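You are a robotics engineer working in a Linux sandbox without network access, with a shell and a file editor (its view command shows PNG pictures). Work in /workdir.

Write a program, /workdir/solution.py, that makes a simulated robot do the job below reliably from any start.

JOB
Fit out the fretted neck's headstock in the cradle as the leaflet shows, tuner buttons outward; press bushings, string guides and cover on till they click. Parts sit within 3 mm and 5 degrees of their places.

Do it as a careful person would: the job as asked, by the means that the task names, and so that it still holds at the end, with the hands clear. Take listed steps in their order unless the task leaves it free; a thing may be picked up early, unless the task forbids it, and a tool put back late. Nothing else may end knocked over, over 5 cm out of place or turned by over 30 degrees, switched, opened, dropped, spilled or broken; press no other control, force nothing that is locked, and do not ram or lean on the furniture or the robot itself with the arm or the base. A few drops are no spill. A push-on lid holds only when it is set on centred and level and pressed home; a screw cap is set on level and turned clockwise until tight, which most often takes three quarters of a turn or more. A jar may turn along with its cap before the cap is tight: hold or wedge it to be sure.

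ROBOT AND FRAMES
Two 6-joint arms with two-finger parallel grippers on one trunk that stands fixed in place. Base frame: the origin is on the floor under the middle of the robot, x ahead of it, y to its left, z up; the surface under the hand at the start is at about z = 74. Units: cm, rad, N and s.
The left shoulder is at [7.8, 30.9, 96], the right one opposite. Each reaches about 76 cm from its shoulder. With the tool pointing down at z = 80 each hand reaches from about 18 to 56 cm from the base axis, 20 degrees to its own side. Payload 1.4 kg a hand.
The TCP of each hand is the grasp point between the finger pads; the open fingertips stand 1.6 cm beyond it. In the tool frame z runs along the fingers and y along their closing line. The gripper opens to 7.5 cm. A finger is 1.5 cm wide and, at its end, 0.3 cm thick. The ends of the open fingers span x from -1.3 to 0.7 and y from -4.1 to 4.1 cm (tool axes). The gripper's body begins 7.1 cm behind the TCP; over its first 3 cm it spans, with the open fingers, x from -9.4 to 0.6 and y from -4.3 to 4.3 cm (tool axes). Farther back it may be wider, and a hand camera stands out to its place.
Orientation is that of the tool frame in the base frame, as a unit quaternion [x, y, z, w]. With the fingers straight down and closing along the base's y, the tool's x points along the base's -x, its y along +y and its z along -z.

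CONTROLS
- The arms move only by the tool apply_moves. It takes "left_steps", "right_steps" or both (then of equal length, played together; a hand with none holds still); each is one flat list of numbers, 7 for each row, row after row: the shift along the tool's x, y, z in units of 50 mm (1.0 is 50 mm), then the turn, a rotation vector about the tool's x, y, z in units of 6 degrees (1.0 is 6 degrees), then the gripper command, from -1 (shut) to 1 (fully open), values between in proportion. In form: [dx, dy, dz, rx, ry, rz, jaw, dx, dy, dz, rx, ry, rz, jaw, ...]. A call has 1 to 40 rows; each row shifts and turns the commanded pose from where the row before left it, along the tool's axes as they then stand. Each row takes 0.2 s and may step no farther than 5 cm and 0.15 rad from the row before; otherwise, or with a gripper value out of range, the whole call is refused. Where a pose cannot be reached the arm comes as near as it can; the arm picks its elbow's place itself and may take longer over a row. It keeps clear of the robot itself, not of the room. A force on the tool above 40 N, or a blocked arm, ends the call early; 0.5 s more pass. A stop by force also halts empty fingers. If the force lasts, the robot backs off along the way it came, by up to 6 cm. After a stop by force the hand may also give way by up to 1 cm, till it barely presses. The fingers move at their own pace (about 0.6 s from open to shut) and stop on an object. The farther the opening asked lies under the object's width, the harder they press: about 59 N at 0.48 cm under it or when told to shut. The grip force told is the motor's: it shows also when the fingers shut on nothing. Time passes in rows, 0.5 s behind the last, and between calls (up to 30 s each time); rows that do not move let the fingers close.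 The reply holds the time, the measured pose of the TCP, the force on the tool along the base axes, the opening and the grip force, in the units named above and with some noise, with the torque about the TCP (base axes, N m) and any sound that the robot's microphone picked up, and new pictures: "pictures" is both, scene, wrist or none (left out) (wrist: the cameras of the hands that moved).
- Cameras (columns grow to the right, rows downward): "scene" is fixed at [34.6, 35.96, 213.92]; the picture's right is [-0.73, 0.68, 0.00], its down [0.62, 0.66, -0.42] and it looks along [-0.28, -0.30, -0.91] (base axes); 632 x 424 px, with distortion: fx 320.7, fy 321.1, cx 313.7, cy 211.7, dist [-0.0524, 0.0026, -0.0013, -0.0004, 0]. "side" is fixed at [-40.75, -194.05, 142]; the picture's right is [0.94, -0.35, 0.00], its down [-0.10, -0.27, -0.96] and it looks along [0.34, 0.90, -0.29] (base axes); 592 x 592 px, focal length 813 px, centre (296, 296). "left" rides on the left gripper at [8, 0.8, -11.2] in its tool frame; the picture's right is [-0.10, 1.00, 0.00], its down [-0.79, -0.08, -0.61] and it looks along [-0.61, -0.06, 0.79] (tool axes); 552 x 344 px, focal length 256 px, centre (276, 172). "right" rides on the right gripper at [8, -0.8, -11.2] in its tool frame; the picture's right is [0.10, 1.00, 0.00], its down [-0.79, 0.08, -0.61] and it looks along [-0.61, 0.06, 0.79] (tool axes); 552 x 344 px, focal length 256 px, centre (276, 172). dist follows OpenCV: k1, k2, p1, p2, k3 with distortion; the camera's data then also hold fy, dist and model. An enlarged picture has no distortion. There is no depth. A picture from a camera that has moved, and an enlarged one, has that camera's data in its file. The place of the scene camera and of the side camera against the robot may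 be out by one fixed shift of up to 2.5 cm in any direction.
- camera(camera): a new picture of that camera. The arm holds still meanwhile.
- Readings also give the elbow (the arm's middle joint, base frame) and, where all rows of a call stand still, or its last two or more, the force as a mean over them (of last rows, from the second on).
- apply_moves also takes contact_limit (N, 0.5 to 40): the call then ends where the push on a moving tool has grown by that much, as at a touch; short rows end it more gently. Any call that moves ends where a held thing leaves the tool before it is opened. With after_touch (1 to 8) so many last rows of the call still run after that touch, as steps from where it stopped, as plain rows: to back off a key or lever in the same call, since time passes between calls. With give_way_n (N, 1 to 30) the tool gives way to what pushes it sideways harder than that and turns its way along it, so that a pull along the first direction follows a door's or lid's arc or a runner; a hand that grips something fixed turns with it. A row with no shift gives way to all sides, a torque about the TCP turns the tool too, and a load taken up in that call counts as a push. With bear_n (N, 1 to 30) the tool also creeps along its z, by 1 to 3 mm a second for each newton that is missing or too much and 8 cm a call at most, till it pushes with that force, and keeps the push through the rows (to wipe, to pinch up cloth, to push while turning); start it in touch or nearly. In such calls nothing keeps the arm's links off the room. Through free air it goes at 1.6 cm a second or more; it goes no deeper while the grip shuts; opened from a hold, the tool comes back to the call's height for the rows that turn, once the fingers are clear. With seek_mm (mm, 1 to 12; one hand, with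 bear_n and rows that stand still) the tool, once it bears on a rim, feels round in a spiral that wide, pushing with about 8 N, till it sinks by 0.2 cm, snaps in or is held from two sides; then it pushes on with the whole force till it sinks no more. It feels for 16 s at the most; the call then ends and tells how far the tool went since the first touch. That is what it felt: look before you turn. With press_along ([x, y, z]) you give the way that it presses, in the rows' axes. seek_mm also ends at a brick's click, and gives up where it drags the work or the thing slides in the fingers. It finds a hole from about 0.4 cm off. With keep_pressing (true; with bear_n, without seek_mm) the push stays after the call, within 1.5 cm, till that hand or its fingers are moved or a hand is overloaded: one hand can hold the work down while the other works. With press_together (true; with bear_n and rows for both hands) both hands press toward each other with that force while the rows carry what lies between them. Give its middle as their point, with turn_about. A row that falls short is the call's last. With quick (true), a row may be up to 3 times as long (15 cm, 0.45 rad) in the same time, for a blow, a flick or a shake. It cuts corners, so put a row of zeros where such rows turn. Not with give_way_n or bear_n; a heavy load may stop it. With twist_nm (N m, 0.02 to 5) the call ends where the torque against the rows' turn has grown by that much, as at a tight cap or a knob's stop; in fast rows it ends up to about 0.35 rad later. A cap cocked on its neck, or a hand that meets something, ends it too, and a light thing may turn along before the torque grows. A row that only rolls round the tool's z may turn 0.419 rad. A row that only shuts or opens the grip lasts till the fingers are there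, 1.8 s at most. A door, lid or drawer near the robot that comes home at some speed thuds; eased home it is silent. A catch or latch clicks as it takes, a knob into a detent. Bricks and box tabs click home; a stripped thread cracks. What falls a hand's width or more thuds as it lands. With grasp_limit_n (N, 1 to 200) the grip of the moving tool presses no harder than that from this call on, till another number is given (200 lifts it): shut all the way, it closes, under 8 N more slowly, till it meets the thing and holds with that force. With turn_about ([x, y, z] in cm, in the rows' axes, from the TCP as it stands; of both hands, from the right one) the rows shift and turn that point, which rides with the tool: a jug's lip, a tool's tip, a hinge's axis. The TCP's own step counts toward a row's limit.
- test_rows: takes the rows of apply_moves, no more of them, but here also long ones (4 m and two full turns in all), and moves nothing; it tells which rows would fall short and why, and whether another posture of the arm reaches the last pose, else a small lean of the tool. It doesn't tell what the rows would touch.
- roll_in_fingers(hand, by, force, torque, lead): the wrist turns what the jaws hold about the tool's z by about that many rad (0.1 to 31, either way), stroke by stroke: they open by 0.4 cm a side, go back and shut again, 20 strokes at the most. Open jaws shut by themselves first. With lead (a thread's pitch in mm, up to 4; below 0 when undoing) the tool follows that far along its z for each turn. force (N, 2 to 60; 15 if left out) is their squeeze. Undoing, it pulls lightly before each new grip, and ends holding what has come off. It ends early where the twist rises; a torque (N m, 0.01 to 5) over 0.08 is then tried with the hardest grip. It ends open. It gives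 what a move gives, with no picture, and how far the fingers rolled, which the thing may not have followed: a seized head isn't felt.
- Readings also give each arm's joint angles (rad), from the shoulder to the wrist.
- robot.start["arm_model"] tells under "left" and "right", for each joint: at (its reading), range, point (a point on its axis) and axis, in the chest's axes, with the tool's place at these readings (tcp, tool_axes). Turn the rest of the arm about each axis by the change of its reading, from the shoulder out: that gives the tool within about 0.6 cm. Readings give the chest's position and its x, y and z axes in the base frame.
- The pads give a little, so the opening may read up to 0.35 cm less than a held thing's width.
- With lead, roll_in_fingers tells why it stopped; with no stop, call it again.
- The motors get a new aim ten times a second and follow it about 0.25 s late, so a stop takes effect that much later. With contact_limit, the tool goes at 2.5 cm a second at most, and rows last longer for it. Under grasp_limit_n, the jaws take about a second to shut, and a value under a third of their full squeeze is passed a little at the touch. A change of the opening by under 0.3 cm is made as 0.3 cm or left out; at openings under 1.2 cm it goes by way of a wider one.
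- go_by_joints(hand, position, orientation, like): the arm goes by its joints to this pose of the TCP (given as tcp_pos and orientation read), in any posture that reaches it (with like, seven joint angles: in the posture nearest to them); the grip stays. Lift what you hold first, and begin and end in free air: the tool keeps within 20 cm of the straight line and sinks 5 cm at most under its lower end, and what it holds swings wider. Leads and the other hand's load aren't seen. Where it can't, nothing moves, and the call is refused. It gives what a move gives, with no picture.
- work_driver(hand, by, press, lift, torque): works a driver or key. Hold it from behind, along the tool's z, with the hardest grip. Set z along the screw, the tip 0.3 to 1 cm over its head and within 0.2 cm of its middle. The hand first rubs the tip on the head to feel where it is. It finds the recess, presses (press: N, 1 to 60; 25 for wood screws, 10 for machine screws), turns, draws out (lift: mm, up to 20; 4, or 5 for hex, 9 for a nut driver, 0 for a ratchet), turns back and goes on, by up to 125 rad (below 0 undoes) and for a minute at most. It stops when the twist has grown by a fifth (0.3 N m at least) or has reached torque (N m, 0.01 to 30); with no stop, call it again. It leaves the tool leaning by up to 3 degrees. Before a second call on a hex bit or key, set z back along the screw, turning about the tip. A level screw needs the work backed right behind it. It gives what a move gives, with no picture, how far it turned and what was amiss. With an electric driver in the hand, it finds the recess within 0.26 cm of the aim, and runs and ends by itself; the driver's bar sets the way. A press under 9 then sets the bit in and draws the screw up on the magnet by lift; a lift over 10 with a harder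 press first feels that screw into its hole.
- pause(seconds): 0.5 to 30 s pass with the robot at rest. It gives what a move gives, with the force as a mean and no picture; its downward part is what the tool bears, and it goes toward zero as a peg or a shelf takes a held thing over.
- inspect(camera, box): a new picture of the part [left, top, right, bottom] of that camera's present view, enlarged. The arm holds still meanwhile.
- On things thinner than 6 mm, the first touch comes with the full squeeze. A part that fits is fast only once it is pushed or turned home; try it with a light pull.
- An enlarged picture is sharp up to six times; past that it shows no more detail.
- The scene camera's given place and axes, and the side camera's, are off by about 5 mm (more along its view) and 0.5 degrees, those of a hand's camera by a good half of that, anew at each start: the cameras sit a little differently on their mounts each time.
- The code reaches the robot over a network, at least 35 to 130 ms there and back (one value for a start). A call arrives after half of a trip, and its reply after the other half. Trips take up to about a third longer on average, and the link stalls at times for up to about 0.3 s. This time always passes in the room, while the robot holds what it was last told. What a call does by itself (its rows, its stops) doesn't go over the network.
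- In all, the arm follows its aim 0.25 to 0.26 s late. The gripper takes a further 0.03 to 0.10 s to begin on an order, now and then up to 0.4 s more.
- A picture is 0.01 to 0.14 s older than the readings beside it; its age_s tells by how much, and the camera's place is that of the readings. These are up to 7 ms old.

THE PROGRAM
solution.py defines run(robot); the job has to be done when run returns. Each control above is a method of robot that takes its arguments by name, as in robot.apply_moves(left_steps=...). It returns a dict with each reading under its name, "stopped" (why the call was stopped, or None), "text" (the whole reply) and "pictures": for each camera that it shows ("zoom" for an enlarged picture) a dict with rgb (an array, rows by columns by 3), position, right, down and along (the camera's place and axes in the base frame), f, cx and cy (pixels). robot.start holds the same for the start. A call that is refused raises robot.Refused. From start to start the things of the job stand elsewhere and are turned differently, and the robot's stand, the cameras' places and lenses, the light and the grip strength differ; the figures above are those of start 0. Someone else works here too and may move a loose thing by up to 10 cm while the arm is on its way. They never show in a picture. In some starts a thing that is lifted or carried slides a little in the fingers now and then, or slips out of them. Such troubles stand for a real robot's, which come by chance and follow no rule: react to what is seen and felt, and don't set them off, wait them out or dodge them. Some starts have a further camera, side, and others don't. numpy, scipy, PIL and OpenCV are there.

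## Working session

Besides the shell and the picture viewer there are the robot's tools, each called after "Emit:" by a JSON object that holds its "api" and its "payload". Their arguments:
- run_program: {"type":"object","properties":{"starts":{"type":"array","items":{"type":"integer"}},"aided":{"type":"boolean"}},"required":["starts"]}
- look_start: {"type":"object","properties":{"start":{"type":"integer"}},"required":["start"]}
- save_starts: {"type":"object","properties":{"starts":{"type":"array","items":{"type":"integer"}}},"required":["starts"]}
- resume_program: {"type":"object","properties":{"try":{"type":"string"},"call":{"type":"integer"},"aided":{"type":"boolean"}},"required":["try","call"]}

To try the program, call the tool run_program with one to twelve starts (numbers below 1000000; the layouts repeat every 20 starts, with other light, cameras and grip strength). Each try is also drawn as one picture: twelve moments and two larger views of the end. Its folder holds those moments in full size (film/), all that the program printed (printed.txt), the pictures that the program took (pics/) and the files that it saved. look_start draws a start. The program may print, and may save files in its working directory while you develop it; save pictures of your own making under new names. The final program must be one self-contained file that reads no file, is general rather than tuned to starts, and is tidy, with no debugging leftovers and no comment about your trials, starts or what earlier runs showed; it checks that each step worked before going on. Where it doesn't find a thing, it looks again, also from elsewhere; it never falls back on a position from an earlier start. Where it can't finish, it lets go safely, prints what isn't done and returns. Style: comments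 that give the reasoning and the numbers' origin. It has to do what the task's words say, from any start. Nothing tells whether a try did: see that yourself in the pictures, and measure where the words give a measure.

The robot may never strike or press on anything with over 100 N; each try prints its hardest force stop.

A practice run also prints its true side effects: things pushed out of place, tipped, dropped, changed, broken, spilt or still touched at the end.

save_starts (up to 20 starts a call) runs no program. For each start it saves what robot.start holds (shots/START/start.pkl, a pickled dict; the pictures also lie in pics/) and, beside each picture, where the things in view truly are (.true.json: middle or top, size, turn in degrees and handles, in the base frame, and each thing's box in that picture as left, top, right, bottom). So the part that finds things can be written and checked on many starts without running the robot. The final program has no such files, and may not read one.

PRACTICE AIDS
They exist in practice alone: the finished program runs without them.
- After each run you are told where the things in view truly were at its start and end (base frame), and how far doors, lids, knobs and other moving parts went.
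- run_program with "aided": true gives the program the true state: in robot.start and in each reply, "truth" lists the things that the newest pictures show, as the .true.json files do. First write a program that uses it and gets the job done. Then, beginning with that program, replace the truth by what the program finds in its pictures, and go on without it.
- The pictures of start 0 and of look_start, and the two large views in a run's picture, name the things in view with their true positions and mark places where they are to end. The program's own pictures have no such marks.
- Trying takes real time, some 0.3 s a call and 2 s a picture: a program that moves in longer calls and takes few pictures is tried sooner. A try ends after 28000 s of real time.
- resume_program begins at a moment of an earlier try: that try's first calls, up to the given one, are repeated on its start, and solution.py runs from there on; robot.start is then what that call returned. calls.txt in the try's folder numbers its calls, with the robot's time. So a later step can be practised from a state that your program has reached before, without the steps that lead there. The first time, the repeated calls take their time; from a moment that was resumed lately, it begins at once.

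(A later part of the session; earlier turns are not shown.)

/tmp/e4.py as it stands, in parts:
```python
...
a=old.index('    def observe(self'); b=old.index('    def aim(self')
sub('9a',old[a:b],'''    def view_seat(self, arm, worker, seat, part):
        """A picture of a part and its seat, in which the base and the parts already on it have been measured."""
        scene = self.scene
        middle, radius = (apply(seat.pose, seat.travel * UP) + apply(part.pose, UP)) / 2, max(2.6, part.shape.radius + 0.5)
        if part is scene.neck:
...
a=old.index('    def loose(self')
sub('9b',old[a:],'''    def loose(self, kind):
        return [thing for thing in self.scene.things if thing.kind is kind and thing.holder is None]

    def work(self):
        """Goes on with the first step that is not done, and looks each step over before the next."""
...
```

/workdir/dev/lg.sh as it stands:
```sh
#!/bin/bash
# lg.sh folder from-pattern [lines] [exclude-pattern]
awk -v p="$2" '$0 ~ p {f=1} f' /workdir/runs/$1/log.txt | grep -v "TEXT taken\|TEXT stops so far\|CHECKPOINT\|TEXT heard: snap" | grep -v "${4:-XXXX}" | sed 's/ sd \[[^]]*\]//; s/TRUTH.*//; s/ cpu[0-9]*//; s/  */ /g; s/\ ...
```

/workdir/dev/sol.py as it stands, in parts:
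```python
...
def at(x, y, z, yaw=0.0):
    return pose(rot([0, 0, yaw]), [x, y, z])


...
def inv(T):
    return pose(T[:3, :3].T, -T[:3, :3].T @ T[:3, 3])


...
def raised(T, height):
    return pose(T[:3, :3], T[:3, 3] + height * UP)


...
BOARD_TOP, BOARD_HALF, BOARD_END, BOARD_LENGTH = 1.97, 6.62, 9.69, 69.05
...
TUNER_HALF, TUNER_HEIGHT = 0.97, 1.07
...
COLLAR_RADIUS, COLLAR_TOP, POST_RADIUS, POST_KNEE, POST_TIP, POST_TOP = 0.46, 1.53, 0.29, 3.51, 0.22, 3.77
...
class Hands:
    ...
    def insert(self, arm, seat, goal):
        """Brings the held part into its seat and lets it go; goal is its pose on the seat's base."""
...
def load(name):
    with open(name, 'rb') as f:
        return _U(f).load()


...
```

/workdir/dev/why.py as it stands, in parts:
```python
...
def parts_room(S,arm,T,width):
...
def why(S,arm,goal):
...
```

View /workdir/v/a.png

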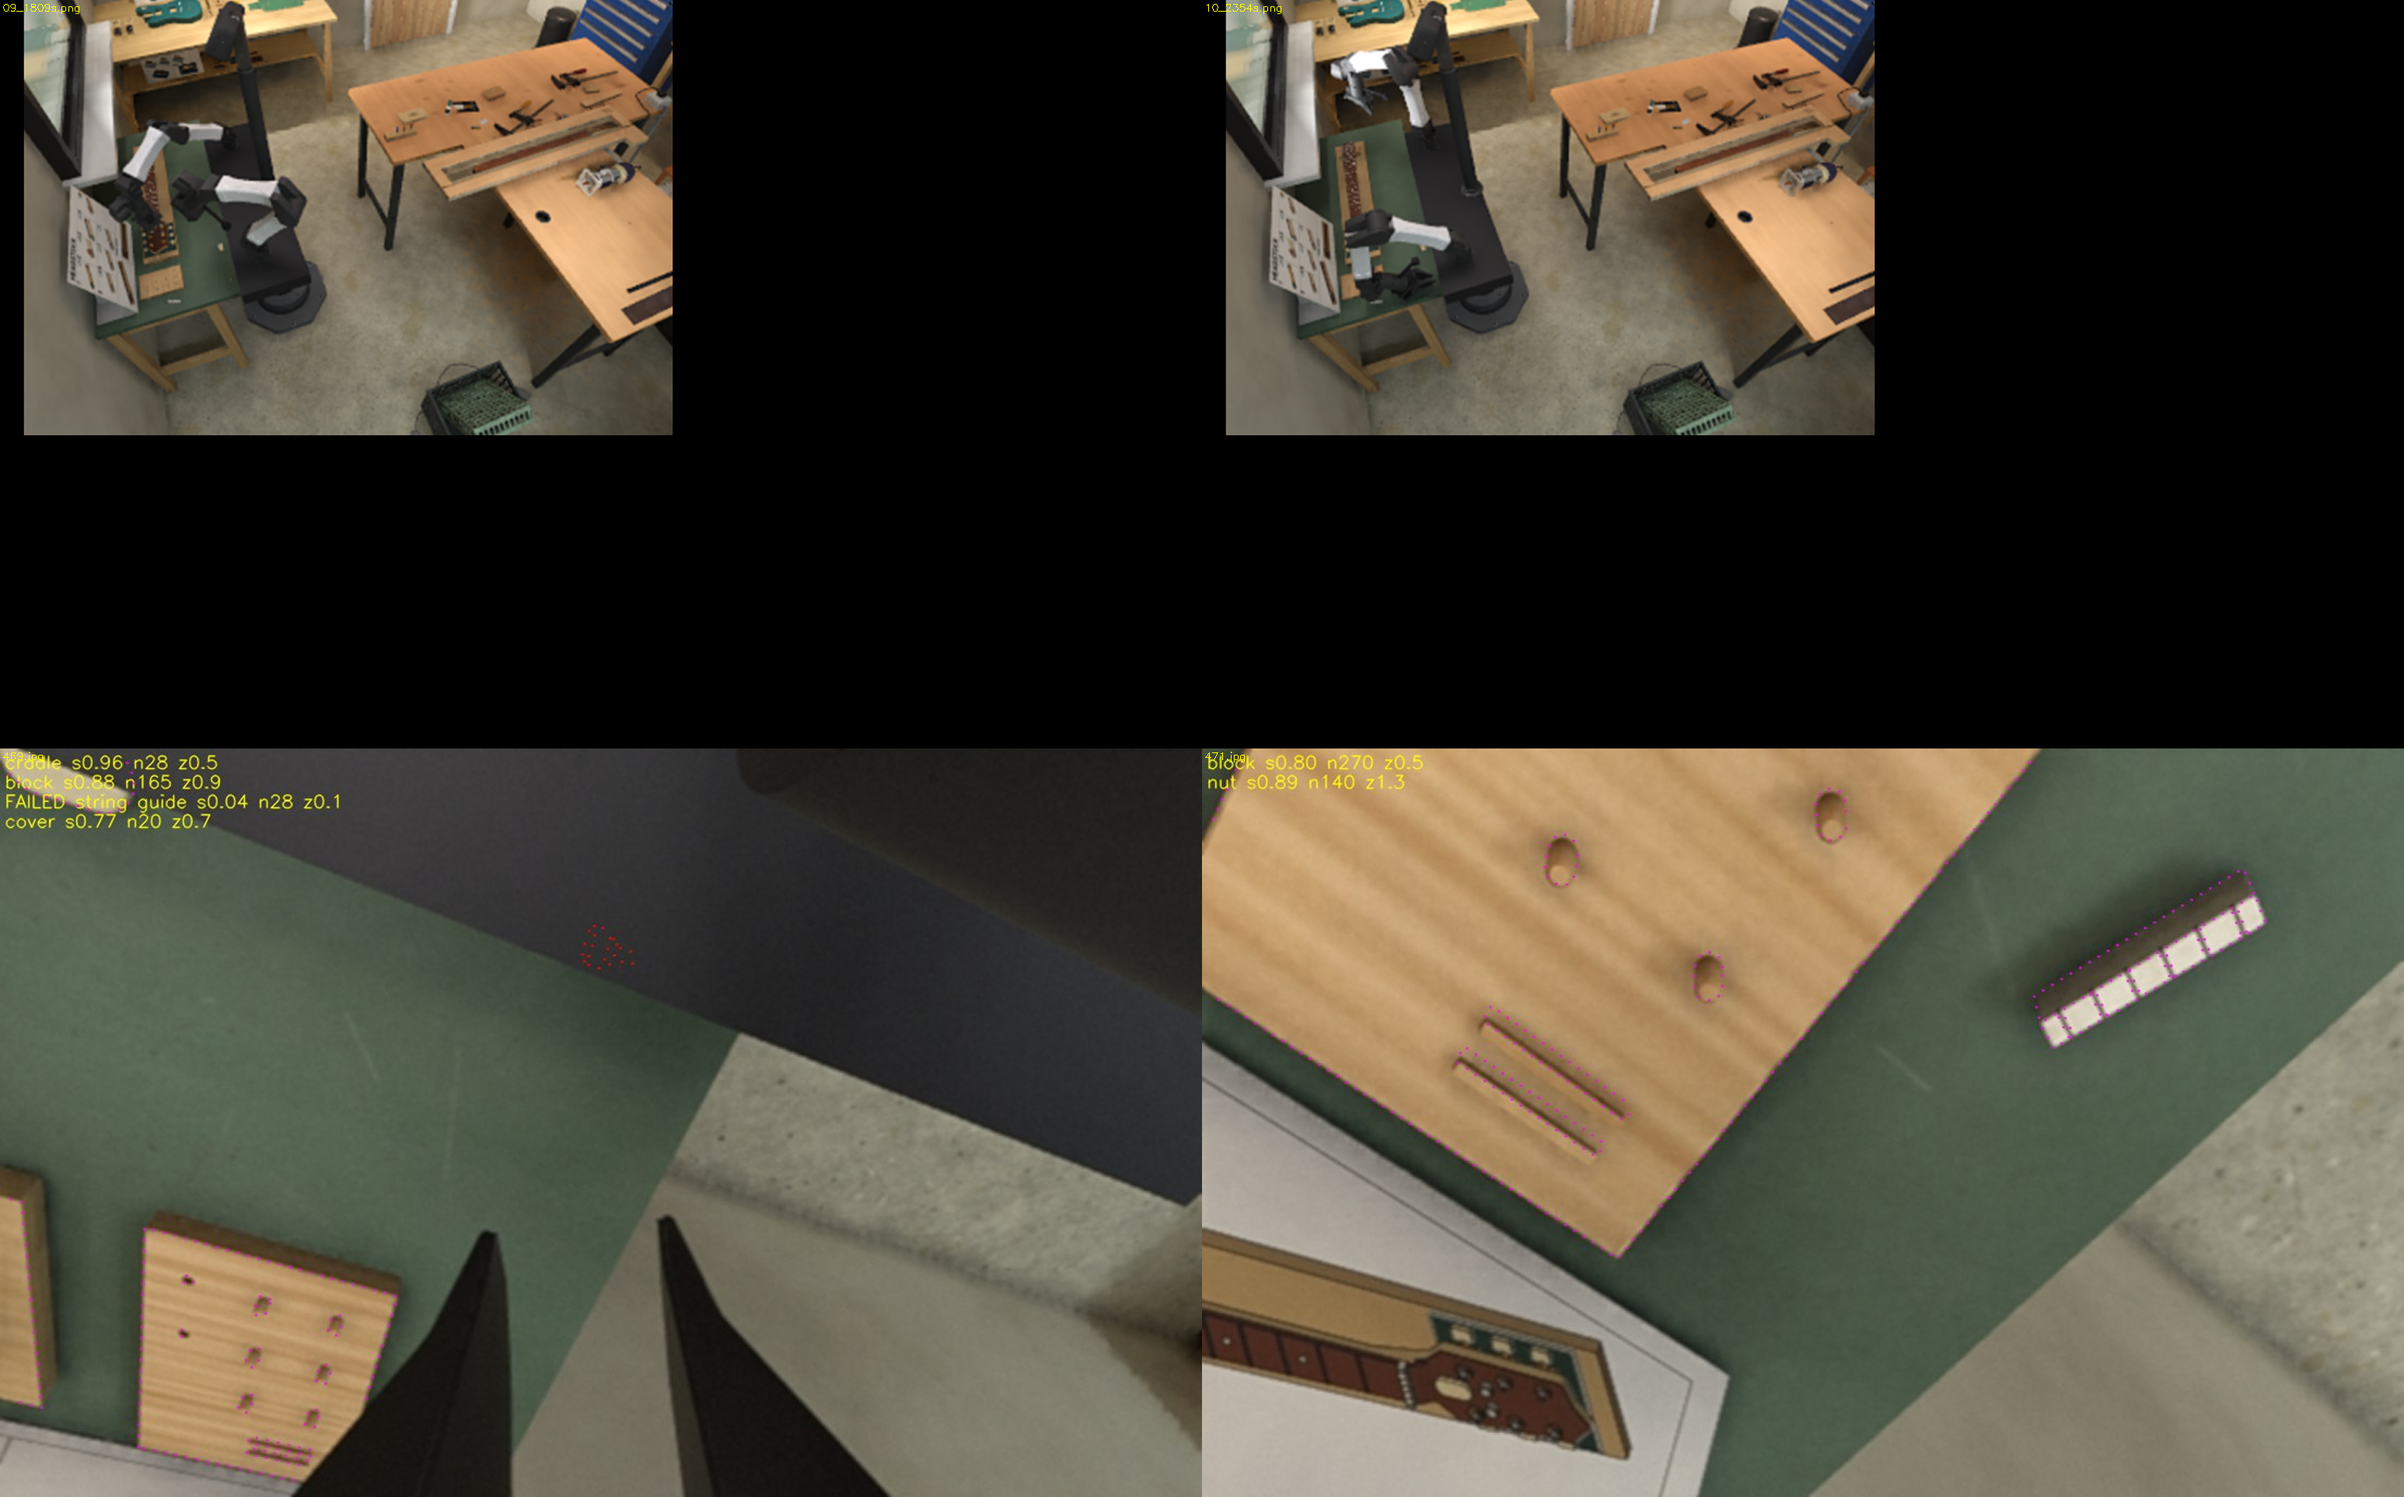

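```bash
cd /workdir && dev/lg.sh 021_start8 "PLAN neck" 40 "failed\|confirm\|creep" | cut -c1-130; echo; grep -n "would meet" runs/021_start*/log.txt | sed 's/TEXT.*(row/(/; s/cpu[0-9]*//' | cut -c1-170
```

```text
p215 PLAN neck [33.8 -31.4 75.4] right cost 5.6 hold 1 yaw -266 pitch -25 open 5.8 seat [0. 0. 3.]
p215 grip right 5.75 -> 5.75
p217 move right [33.82 -31.37 78.47] lean25 miss [0.08 0.04 0.08] in 3
p219 move right [33.82 -31.37 76.3 ] lean25 miss [-0. -0.04 -0.03] in 1
p221 grip right 0.00 -> 4.76
p221 move right [33.88 -31.37 77.83] lean25 miss [0.62 0.23 0.16] in 1
p222 held [-0.16 -0. 0.21] tilt 1.5
p222 INSERT neck [0. 0. 3.]
p222 SETBACK no clear way for the right arm
p222 RECOVER None
p222 move right [34.52 -31.18 81.01] lean24 miss [0.35 0.2 0.05] in 1
p222 move right [33.82 -31.43 78.29] lean25 miss [0.05 0.08 -0.09] in 2
p223 held [-0.16 -0.01 0.2 ] tilt 0.6
p223 move right [33.82 -31.43 76.63] lean25 miss [0.05 0.06 -0.09] in 1
p223 push 0.5 0 [0.1 22.8 0.9 -23.8 -0. 0.1] got [1.1 9.3 -2.4 -2.9 0.8 1.5] tcp [-0.029 0.009 -0.197] in 5
p223 let go
p223 grip right 5.56 -> 5.54
p223 move right [34.14 -31.63 79.67] lean26 miss [0.36 0.11 0.41] in 1
p224 follow_up neck [31.89 -4.92 74.56]
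p225 follow_up block [47.87 21.89 73.98]
p225 REVIEW neck
p225 seats DDDDDD-----------
p225 REVIEW MH
p227 sound MH [-3.8 -2.4] 0.58 xy [-0.015 -0.03 ] h -0.030 tilt 0.6 turn 1.1 
p227 sound MH [0. -2.4] 0.56 xy [-0.047 -0.044] h 0.010 tilt 0.6 turn 0.9 
p227 sound MH [3.8 -2.4] 0.49 xy [-0.075 -0.004] h 0.016 tilt 0.5 turn 0.3 
p227 sound MH [-3.8 2.4] 0.57 xy [-0.052 0.052] h 0.032 tilt 1.0 turn 0.5 
p227 sound MH [0. 2.4] 0.50 xy [-0.067 0.078] h 0.033 tilt 0.5 turn 0.1 
p227 sound MH [3.8 2.4] 0.52 xy [-0.077 0.041] h 0.062 tilt 0.7 
p227 seats DDDDDD-----------
p227 PLAN neck [34. -31.2 75.4] right cost 6.0 hold 1 yaw -265 pitch -25 open 5.8 seat [0. 0. 3.]
p227 grip right 5.75 -> 5.84
p229 move right [33.92 -31.26 78.56] lean25 miss [-0.06 -0.15 -0.04] in 1
p231 move right [33.92 -31.29 76.29] lean25 miss [-0.09 0.03 -0.02] in 1
p233 grip right 0.00 -> 4.76
p233 move right [33.85 -31.27 77.81] lean25 miss [0.4 0.09 0.02] in 1
p234 held [-0.1 -0. 0.24] tilt 1.2
p234 INSERT neck [0. 0. 3.]
p234 SETBACK no clear way for the right arm
p234 RECOVER None

runs/021_start11/log.txt:203:[c392 p143 ] ( 29: the arm would meet the robot's body; short by 0.4 cm and 0.035 rad)
runs/021_start11/log.txt:1111:[c1517 p468 ] ( 11: the arm would meet the robot's body; short by 0.4 cm and 0.0 rad) / stops so far: 1
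runs/021_start11/log.txt:1183:[c1601 p484 ] ( 11: the arm would meet the robot's body; short by 0.6 cm and 0.0 rad) / stops so far: 1
runs/021_start11/log.txt:1322:[c1762 p515 ] ( 12: the arm would meet the robot's body; short by 0.3 cm and 0.0 rad) / stops so far: 1
runs/021_start11/log.txt:1326:[c1768 p515 ] ( 9: the arm would meet the robot's body; short by 0.3 cm and 0.017 rad) / stops so far: 1
runs/021_start11/log.txt:1331:[c1787 p515 ] ( 17: the arm would meet the robot's body; short by 0.6 cm and 0.035 rad) / stops so far: 1
runs/021_start11/log.txt:1538:[c2029 p562 ] ( 7: the arm would meet the robot's body; short by 0.6 cm and 0.035 rad) / stops so far: 1
runs/021_start9/log.txt:261:[c512 p172 ] ( 2: the arm would meet the other arm; short by 2.2 cm and 0.105 rad)
runs/021_start9/log.txt:1625:[c2871 p928 ] ( 4: the arm would meet the other arm; short by 1.0 cm and 0.035 rad)
runs/021_start9/log.txt:1628:[c2873 p928 ] ( 1: the arm would meet the other arm; short by 2.4 cm and 0.017 rad)
runs/021_start9/log.txt:1631:[c2875 p928 ] ( 1: the arm would meet the other arm; short by 2.4 cm and 0.017 rad)
```

```bash
cd /workdir && cat > /tmp/w.py <<'E'
import sys; sys.path.insert(0,'/workdir/dev')
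from why import *
np.set_printoptions(precision=2,suppress=True,linewidth=170)
d=load('/workdir/runs/021_start8/snap/222.pkl'); S=d['scene']; a=S.arms[1]
part=a.held; posts=POST_TOP-TUNER_HEIGHT
goal=raised(S.cradle.T@at(0,0,BOARD_TOP+TUNER_HEIGHT),posts+1.3)@inv(part.T)
print(S.cradle.T[:3,3]); why(S,a,goal)
for h in (0.1,1,2,3,4):
    g=raised(goal,h-4); print(h,parts_room(S,a,g,a.width))
E
python3 /tmp/w.py; sed -n '255,264p' runs/021_start9/log.txt | cut -c1-200; sed -n '1615,1632p' runs/021_start9/log.txt | grep -v "stops so far: .$"| cut -c1-200
```

```text
[47.01  2.7  73.97]
start [ 34.5  -31.14  77.99] held-bench 1.56 f+-bench 2.45 f--bench 2.58 strain 0.23034468247682605
goal [ 47.74 -23.6   83.3 ] held-machine head 1.26 room0-ball5 1.29 body-room 1.31 strain 0.1979538074787226
0 need 1.20 [ 36.39 -30.06  78.75] held-cradle 1.03 f--cradle 2.06 held-bench 2.34
1 need 1.20 [ 45.85 -24.68  83.3 ] room0-ball5 0.21 held-machine head 1.30 held-cradle 2.60
2 need 1.20 [ 45.85 -24.68  84.8 ] room0-ball5 0.21 f--room 2.61 held-machine head 2.80
3 need 1.20 [ 45.85 -24.68  86.8 ] room0-ball5 0.20 f--room 2.68 f--cradle 3.00
4 need 1.20 [ 45.85 -24.68  90.3 ] room0-ball5 0.19 f--room 2.68 f--cradle 3.00
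5 strain [ 47.74 -23.6   96.3 ] (array([[ 0.39,  0.82,  0.89,  1.61,  1.97, -1.17]]), array([0.95]))
6 need 1.20 [ 45.85 -24.68  86.54] room0-ball5 0.20 f--room 2.61 f--cradle 3.00
7 need 1.20 [ 45.85 -24.68  90.54] room0-ball5 0.37 f--room 2.49 f--cradle 3.00
8 need 1.20 [ 39.14 -27.33  94.62] held-room 0.81 f--cradle 3.00 f--block 3.00
9 need 1.20 [ 37.91 -27.87  92.43] held-room 0.07 f--cradle 3.00 f--block 3.00
10 need 0.95 [ 33.62 -30.48  89.08] held-room -0.17 held-bench 1.21 f--cradle 3.00
11 need 0.95 [ 33.62 -30.48  90.33] held-room 0.09 held-bench 2.46 f--cradle 3.00
12 need 0.95 [ 33.62 -30.48  89.08] held-room -0.17 held-bench 1.21 f--cradle 3.00
0.1 held-machine head -0.59 held-cradle 0.04 room0-ball5 1.30
1 held-machine head -0.59 held-cradle 0.16 room0-ball5 1.29
2 held-machine head -0.65 held-cradle 0.67 room0-ball5 1.29
3 held-machine head 0.26 room0-ball5 1.29 body-room 1.31
4 held-machine head 1.26 room0-ball5 1.29 body-room 1.31
[c487 p166 cpu47]     move left [44.68  7.13 80.68] lean8 miss [ 0.32 -1.1   0.5 ] in 4
[c489 p168 cpu47]   observe xy [ 0.439 -1.31 ] h 1.171 tilt 2.4 turn 0.4 sd [0.02  0.017 0.019 0.473 0.444 0.48 ] TRUTH machine head [44.2, 7.0, 77.9] yaw 90.0 tilt 3
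[c497 p168 cpu47]     creep [  0.    2.    0.   24.3  40.7 -14.6] got [ 36.6  13.1 -21.8  18.9  77.4   1.4] tcp [-0.12  -0.217 -0.088] in 8 left [ 0.   1.8  0.  24.7 39.9  6.7]
[c499 p170 cpu47]   observe xy [ 0.322 -1.345] h 1.066 tilt 3.3 turn 0.8 sd [0.02  0.017 0.02  0.476 0.441 0.473] TRUTH machine head [44.2, 6.9, 77.9] yaw 90.0 tilt 0
[c507 p170 cpu47]     creep [ 0.   1.4  0.  23.5 47.6  5.6] got [ 56.4  22.  -39.9  51.1 136.7  38.7] tcp [-0.384 -0.172  0.172] in 8 left [ 0.   9.1  0.   8.  36.8  4.9]
[c509 p172 cpu48]   observe xy [ 0.062 -1.209] h 1.326 tilt 10.5 turn 0.8 sd [0.02  0.018 0.022 0.491 0.439 0.466] TRUTH machine head [44.1, 5.4, 79.1] yaw 89.0 tilt 10
[c512 p172 cpu48] TEXT left hand out of reach, approached as far as the arm can: row 2 (row 2: the arm would meet the other arm; short by 2.2 cm and 0.105 rad)
[c513 p172 cpu48] SETBACK the left arm fell short
[c513 p172 cpu48] RECOVER None
[c515 p172 cpu48]     move left [44.27  5.13 84.08] lean17 miss [-0.67  0.51 -0.55] in 1
[c2830 p918 cpu231]   watch from [ 30.8 -17.6  95.5] worker eye [38.  10.8 89.3] [49.46  6.97 82.08] lean21
[c2832 p920 cpu232]   observe xy [ 0.153 -0.354] h 1.981 tilt 0.6 turn 0.0 sd [0.016 0.022 0.02  0.51  0.434 0.537] TRUTH machine head [51.5, 6.5, 79.9] yaw -90.0 tilt 1
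[c2836 p920 cpu232]     move left [49.27  7.19 80.77] lean21 miss [ 0.26 -1.06  0.42] in 4
[c2838 p922 cpu232]   observe xy [ 0.282 -1.375] h 1.132 tilt 2.4 turn 1.1 sd [0.016 0.02  0.019 0.494 0.409 0.53 ] TRUTH machine head [51.4, 6.9, 77.9] yaw -90.0 tilt 0
[c2846 p922 cpu232]     creep [ 0.   0.   0.  23.4 52.1  1. ] got [13.7 -1.4 -0.2  1.4 35.2  4.3] tcp [-0.     0.056  0.05 ] in 8 left [ 0.   1.2  0.  20.9 42.5  0.8]
[c2848 p924 cpu232]   observe xy [ 0.261 -1.354] h 1.156 tilt 1.9 turn 0.9 sd [0.016 0.02  0.019 0.495 0.396 0.527] TRUTH machine head [51.4, 6.9, 77.9] yaw -90.0 tilt 1
[c2856 p924 cpu232]     creep [ 0.   0.6  0.  21.5 51.1  1.3] got [ 60.2   7.8  -3.    6.4 146.5  22.2] tcp [-0.356 -0.321 -0.098] in 8 left [ 0.   3.1  0.  13.8 44.9 -0.8]
[c2858 p926 cpu232]   observe xy [ 0.078 -1.346] h 1.111 tilt 8.0 turn 0.0 sd [0.016 0.021 0.021 0.505 0.393 0.512] TRUTH machine head [51.3, 5.2, 79.1] yaw -90.0 tilt 9
[c2866 p926 cpu232]     creep [ 0.   3.7  0.  14.  53.1  0.4] got [ 90.1  28.6  -5.9   1.4 237.2  27.9] tcp [-0.494 -0.361 -0.176] in 8 left [ 0.   8.9  0.   2.2 39.7  2. ]
[c2868 p928 cpu232]   observe xy [-0.112 -1.21 ] h 1.167 tilt 20.1 turn 2.1 sd [0.015 0.02  0.023 0.522 0.392 0.486] TRUTH machine head [50.9, 5.0, 79.2] yaw -88.0 tilt 21
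[c2871 p928 cpu232] TEXT left hand out of reach, approached as far as the arm can: row 4 (row 4: the arm would meet the other arm; short by 1.0 cm and 0.035 rad)
[c2871 p928 cpu232] SETBACK the left arm fell short
[c2871 p928 cpu232] RECOVER None
[c2873 p928 cpu232] TEXT left hand out of reach, approached as far as the arm can: row 1 (row 1: the arm would meet the other arm; short by 2.4 cm and 0.017 rad)
[c2873 p928 cpu232] SETBACK the left arm fell short
[c2873 p928 cpu232] RECOVER None
[c2875 p928 cpu232] TEXT left hand out of reach, approached as far as the arm can: row 1 (row 1: the arm would meet the other arm; short by 2.4 cm and 0.017 rad)
[c2875 p928 cpu232] SETBACK the left arm fell short
```

```bash
cd /workdir && for s in 10 11 12 14; do echo == $s; awk '/INSERT neck/{f=1} f{print} /CHECK neck|SETBACK the neck|PLAN bushing/{if(f) exit}' runs/021_start$s/log.txt | grep "observe\|push\|sound\|SETBACK" | sed 's/ sd \[[^]]*\]//; s/ cpu[0-9]*//; s/  */ /g; s/\[c[0-9]* \(p[0-9]*\)\]//; s/\[ /[/g; s/TRUTH.*//; s/push \([^[]*\)\[[^]]*\] got \[[^]]*\]/push \1/' | tail -19 | cut -c1-110; done
```

```text
== 10
 observe xy [-0.454 0.355] h 4.113 tilt 0.6 turn 0.1 
 observe xy [-0.438 0.123] h 2.875 tilt 0.6 turn 0.2 
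 observe xy [0.015 0.164] h 2.961 tilt 0.5 turn 0.0 
 observe xy [-0.105 0.021] h 2.843 tilt 0.7 turn 0.1 
 observe xy [0.007 0.041] h 2.865 tilt 0.9 turn 0.0 
 push 2.0 0  tcp [0.008 0.044 -0.271] in 2
 observe xy [-0.169 0.023] h 2.433 tilt 0.5 turn 0.0 
 push 4.0 0.0  tcp [0.443 0.081 -0.692] in 2
 observe xy [0.066 0.214] h 1.837 tilt 0.7 turn 0.2 
 push 4.0 0.0  tcp [0.135 0.058 -0.456] in 2
 observe xy [0.039 0.208] h 1.241 tilt 0.4 turn 0.2 
 push 4.0 0.0  tcp [-0.201 -0.215 -0.699] in 2
 observe xy [-0.186 0.07 ] h 0.468 tilt 0.6 turn 0.1 
 push 4.0 0.0  tcp [0.195 -0.063 -0.188] in 5
 observe xy [-0.058 0.001] h 0.099 tilt 0.2 turn 0.0 
 sound neck [0. 0.] 0.82 xy [-0.083 0.019] h 0.107 tilt 0.5 turn 0.1 
== 11
 observe xy [0.048 0.282] h 4.239 tilt 1.4 turn 0.4 
 observe xy [0.161 -0.11 ] h 3.156 tilt 0.2 turn 0.2 
 observe xy [0.465 0.161] h 3.339 tilt 1.4 turn 0.1 
 observe xy [0.391 0.107] h 3.295 tilt 1.2 turn 0.1 
 observe xy [0.117 -0. ] h 3.224 tilt 0.7 turn 0.1 
 push 2.0 0  tcp [0.091 0.019 -0.564] in 3
 observe xy [0.086 0.006] h 2.601 tilt 0.7 turn 0.2 
 push 2.0 0.008  tcp [0.103 0.046 -0.111] in 2
 observe xy [0.089 0.032] h 2.543 tilt 0.8 turn 0.3 
 push 4.0 0.0  tcp [-0.251 0.091 -0.753] in 2
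 observe xy [-0.03 0.052] h 1.849 tilt 1.0 turn 0.0 
 push 4.0 0.0  tcp [0.1 0.083 -0.578] in 2
 observe xy [0.048 0.106] h 1.031 tilt 0.7 turn 0.0 
 push 4.0 0.0  tcp [0.167 -0.103 -0.356] in 5
 observe xy [0.117 0.041] h 0.614 tilt 0.4 turn 0.2 
 push 4.0 0.0  tcp [-0.162 -0.079 -0.274] in 4
 observe xy [-0.161 -0.044] h 0.100 tilt 0.6 turn 0.4 
 sound neck [0. 0.] 0.76 xy [-0.141 -0.008] h 0.147 tilt 0.3 turn 0.3 
== 12
 push 2.0 0  tcp [-0.312 0.012 -0.946] in 3
 observe xy [-0.183 0.027] h 2.396 tilt 1.0 turn 0.2 
 push 4.0 0.0  tcp [0.079 -0.071 -0.733] in 2
 observe xy [0.045 -0.039] h 1.591 tilt 0.1 turn 0.0 
 push 4.0 0.0  tcp [-0.052 0.03 -0.996] in 3
 observe xy [-0.025 -0.013] h 0.724 tilt 0.1 turn 0.1 
 push 4.0 0.0  tcp [0.088 0.132 -0.227] in 5
 observe xy [0.068 0.001] h 0.728 tilt 0.5 turn 0.1 
 push 4.0 0.008  tcp [0.011 -0.038 -0.069] in 6
 observe xy [0.142 -0.073] h 0.628 tilt 0.3 turn 0.0 
 push 4.0 0.016  tcp [0.029 -0.003 -0.033] in 6
 observe xy [0.163 -0.096] h 0.614 tilt 0.2 turn 0.0 
 push 4.0 0.024  tcp [0.024 0.111 -0.053] in 6
 observe xy [0.172 -0.082] h 0.630 tilt 0.2 turn 0.0 
 push 4.0 0.024  tcp [0.009 -0.105 -0.083] in 6
 observe xy [0.216 -0.161] h 0.545 tilt 0.0 turn 0.1 
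 push 4.0 0.024  tcp [0.016 0.007 -0.056] in 6
 observe xy [0.211 -0.151] h 0.566 tilt 0.1 turn 0.1 
 SETBACK the neck stuck on its way in
== 14
 observe xy [-0.138 0.286] h 4.500 tilt 0.4 turn 0.1 
 observe xy [-0.055 -0.005] h 3.242 tilt 0.3 turn 0.0 
 observe xy [0.119 0.092] h 3.385 tilt 0.9 turn 0.2 
 push 2.0 0  tcp [-0.241 -0.106 -0.801] in 2
 observe xy [-0.147 -0.008] h 2.427 tilt 0.3 turn 0.2 
 push 4.0 0.0  tcp [-0.18 -0.04 -1.29] in 3
 observe xy [-0.259 -0.138] h 0.933 tilt 0.4 turn 0.0 
 push 4.0 0.0  tcp [0.253 0.142 -0.72 ] in 2
 observe xy [-0.068 0.093] h 0.472 tilt 0.2 turn 0.1 
 push 4.0 0.0  tcp [-0.018 -0.092 -0.241] in 4
 observe xy [-0.051 -0.038] h 0.130 tilt 0.2 turn 0.1 
 sound neck [0. 0.] 0.78 xy [-0.054 -0.032] h 0.093 tilt 0.6 turn 0.2 
```

```bash
cd /workdir && grep -h "HALT" runs/01[5-9]*/log.txt runs/02*/log.txt | sed 's/^\[[^]]*\] //' | cut -c1-110 | sed 's/row [0-9]*/row N/' | sort | uniq -c | sort -rn | head; grep -h "heard" runs/01[5-9]*/log.txt runs/02*/log.txt | sed 's/^\[[^]]*\] //; s/ \/ stops.*//' | sort | uniq -c; grep "SETBACK" runs/021_start1[0124]/log.txt runs/021_start8/log.txt | sed 's/:\[[^]]*\] SETBACK//; s/\[.*//; s/runs.021_//; s/.log.txt//' | sort | uniq -c; cat runs/021_start10/printed.txt | tail -5; sed -n '/^class View/,/^class Fit/p' src/3_vision.py | grep -n "def \|step" 
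```

```text
     10 HALT something holds the left arm back
      3 HALT the left arm: stopped in row N (left hand): the arm was blocked (hand on something outside); the commande
      1 HALT the right arm: stopped in row N (right hand): the force on the tool passed its limit at 40 N (the reading
     27 TEXT heard: snap
      1 start10 the nut is not where it was 
      7 start11 the fingers missed the string guide 
      7 start11 the left arm fell short
      2 start11 the machine head is not where it was 
      2 start11 the string guide is not where it was 
     10 start12 the machine head is not where it was 
      1 start12 the neck stuck on its way in
      1 start14 the machine head is not where it was 
      2 start8 no clear way for the right arm
      1 start8 the neck is not in its seat 
      7 start8 the string guide cannot be set down as it is held
      1 start8 the string guide did not go in
Setback: the right arm: stopped in row 4 (right hand): the force on the tool passed its limit at 40 N (the readings are from after the stop); the commanded pose is now the measured one
Setback: the nut is not where it was
All parts are fitted.
1715 519
4:    def __init__(self, picture):
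22:    def project(self, points):
25:    def inside(self, pixels, border=4):
28:    def fill(self, mask, corners, value):
36:    def edges(self, shape, T, screens=(), step=4.0):
59:        along = np.arange(step / 2, total[-1], step)
74:        i, j = cKDTree(pixels).query_pairs(np.hypot(1.5, 0.55 * step), output_type='ndarray').T
78:    def search(self, pixels, normals, reach):
93:    def edge_maps(self, cell):
105:    def votes(self, maps, layers, pixels, cells, cell):
118:    def surface(self, shape, T, step):
122:        labels = np.zeros(((corners.max(0) - low) / step + 2).astype(int)[::-1], np.uint8)
124:            hull = cv2.convexHull(((self.project(apply(T, solid.corners)) - low) / step).astype(np.float32))
128:        return low + step * np.c_[x, y], labels[y, x] - 1
130:    def shrink(self, image, cell):
135:    def crop(maps, low, high):
143:    def motion(self, T, points):
```

```bash
cd /workdir && for s in 8 10 11 14; do echo == $s; grep "PRESS\|bear\|pressed\|HALT\|sound bushing\|watch from" runs/021_start$s/log.txt | sed 's/^\[[^]]*\] *//' | awk '/^PRESS/{printf "%s ",$2; p=1} /^watch/{if(p) printf "%s ",$NF} /^bear/{b=$2; match($0,/F \[[^]]*\]/); F=substr($0,RSTART,RLENGTH)} /^HALT the/{printf "BLOCK "} /^pressed/{printf "%s %s last %s %s ", $2,$3,b,F; p=0; q=1} /^sound/{if(q){match($0,/h [-0-9.]* tilt [0-9.]*/); print $3,$4,$5,substr($0,RSTART,RLENGTH)}; q=0}'; done; grep -m1 -A12 "side effects\|hardest" runs/021_start10/calls.txt | head -5
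```

```text
== 8
bushing lean5 left True last 14 F [4.7, -3.8, 18.9] [3.8 2.4] 0.76 h 0.017 tilt 1.0
bushing lean10 left True last 24 F [3.9, -3.8, 30.0] [0. 2.4] 0.77 h 0.006 tilt 1.0
bushing lean15 left True last 19 F [-1.7, 0.7, 23.0] [-3.8 2.4] 0.76 h 0.003 tilt 0.9
bushing lean15 left True last 19 F [3.6, -1.5, 23.9] [ 3.8 -2.4] h 0.016 tilt 1.0
bushing lean20 left True last 19 F [-1.4, 0.1, 24.1] [ 0. -2.4] h 0.002 tilt 0.9
bushing lean25 left True last 14 F [1.5, -2.0, 20.2] [-3.8 -2.4] 0.77 h -0.004 tilt 0.6
== 10
BLOCK bushing lean20 left True last 19 F [0.9, 0.3, 23.4] [3.8 2.4] 0.74 h 0.018 tilt 1.0
bushing lean25 left True last 19 F [-1.2, 1.0, 25.1] [0. 2.4] 0.76 h 0.013 tilt 0.9
bushing lean24 right True last 19 F [-5.2, -2.6, 25.2] [-3.8 2.4] 0.70 h -0.010 tilt 0.8
bushing lean30 left True last 19 F [-1.0, 0.2, 24.3] [ 3.8 -2.4] h 0.003 tilt 0.8
bushing lean35 left True last 19 F [-5.6, 3.8, 25.8] [ 0. -2.4] h 0.024 tilt 0.6
bushing lean35 left True last 14 F [-0.5, 0.5, 20.9] [-3.8 -2.4] 0.75 h -0.005 tilt 0.6
string lean35 left True last 14 F [-3.0, 2.9, 19.4] string lean30 right True last 14 F [-1.9, -1.8, 19.9] cover lean35 left True last 14 F [-3.6, 2.0, 19.0] == 11
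bushing lean5 left True last 19 F [0.5, -0.1, 22.6] [3.8 2.4] 0.73 h 0.013 tilt 0.9
bushing lean5 left True last 24 F [4.9, -4.0, 28.5] [0. 2.4] 0.71 h 0.001 tilt 0.9
bushing lean5 left True last 19 F [-3.3, 1.7, 22.2] [ 3.8 -2.4] h 0.010 tilt 0.8
bushing lean10 left True last 19 F [0.0, -1.1, 23.0] [-3.8 2.4] 0.70 h -0.011 tilt 0.8
bushing lean10 left True last 19 F [0.8, 0.1, 22.6] [ 0. -2.4] h 0.003 tilt 0.8
bushing lean15 BLOCK left False last 24 F [4.0, -3.5, 28.0] [-3.8 -2.4] 0.79 h 0.106 tilt 1.1
bushing lean14 left True last 19 F [-2.6, 1.2, 26.1] [-3.8 -2.4] 0.74 h -0.019 tilt 0.6
string lean10 right True last 14 F [-0.4, -0.6, 18.2] == 14
bushing lean10 left True last 19 F [0.0, -0.9, 23.9] [3.8 2.4] 0.72 h 0.010 tilt 0.9
bushing lean15 BLOCK left False last 24 F [2.3, -1.9, 28.9] [0. 2.4] 0.75 h 0.139 tilt 1.1
bushing lean13 BLOCK left False last 19 F [-3.0, 2.0, 27.1] [0. 2.4] 0.75 h 0.130 tilt 1.9
bushing lean15 left True last 24 F [-3.3, 1.3, 29.2] [0. 2.4] 0.72 h 0.008 tilt 0.6
```

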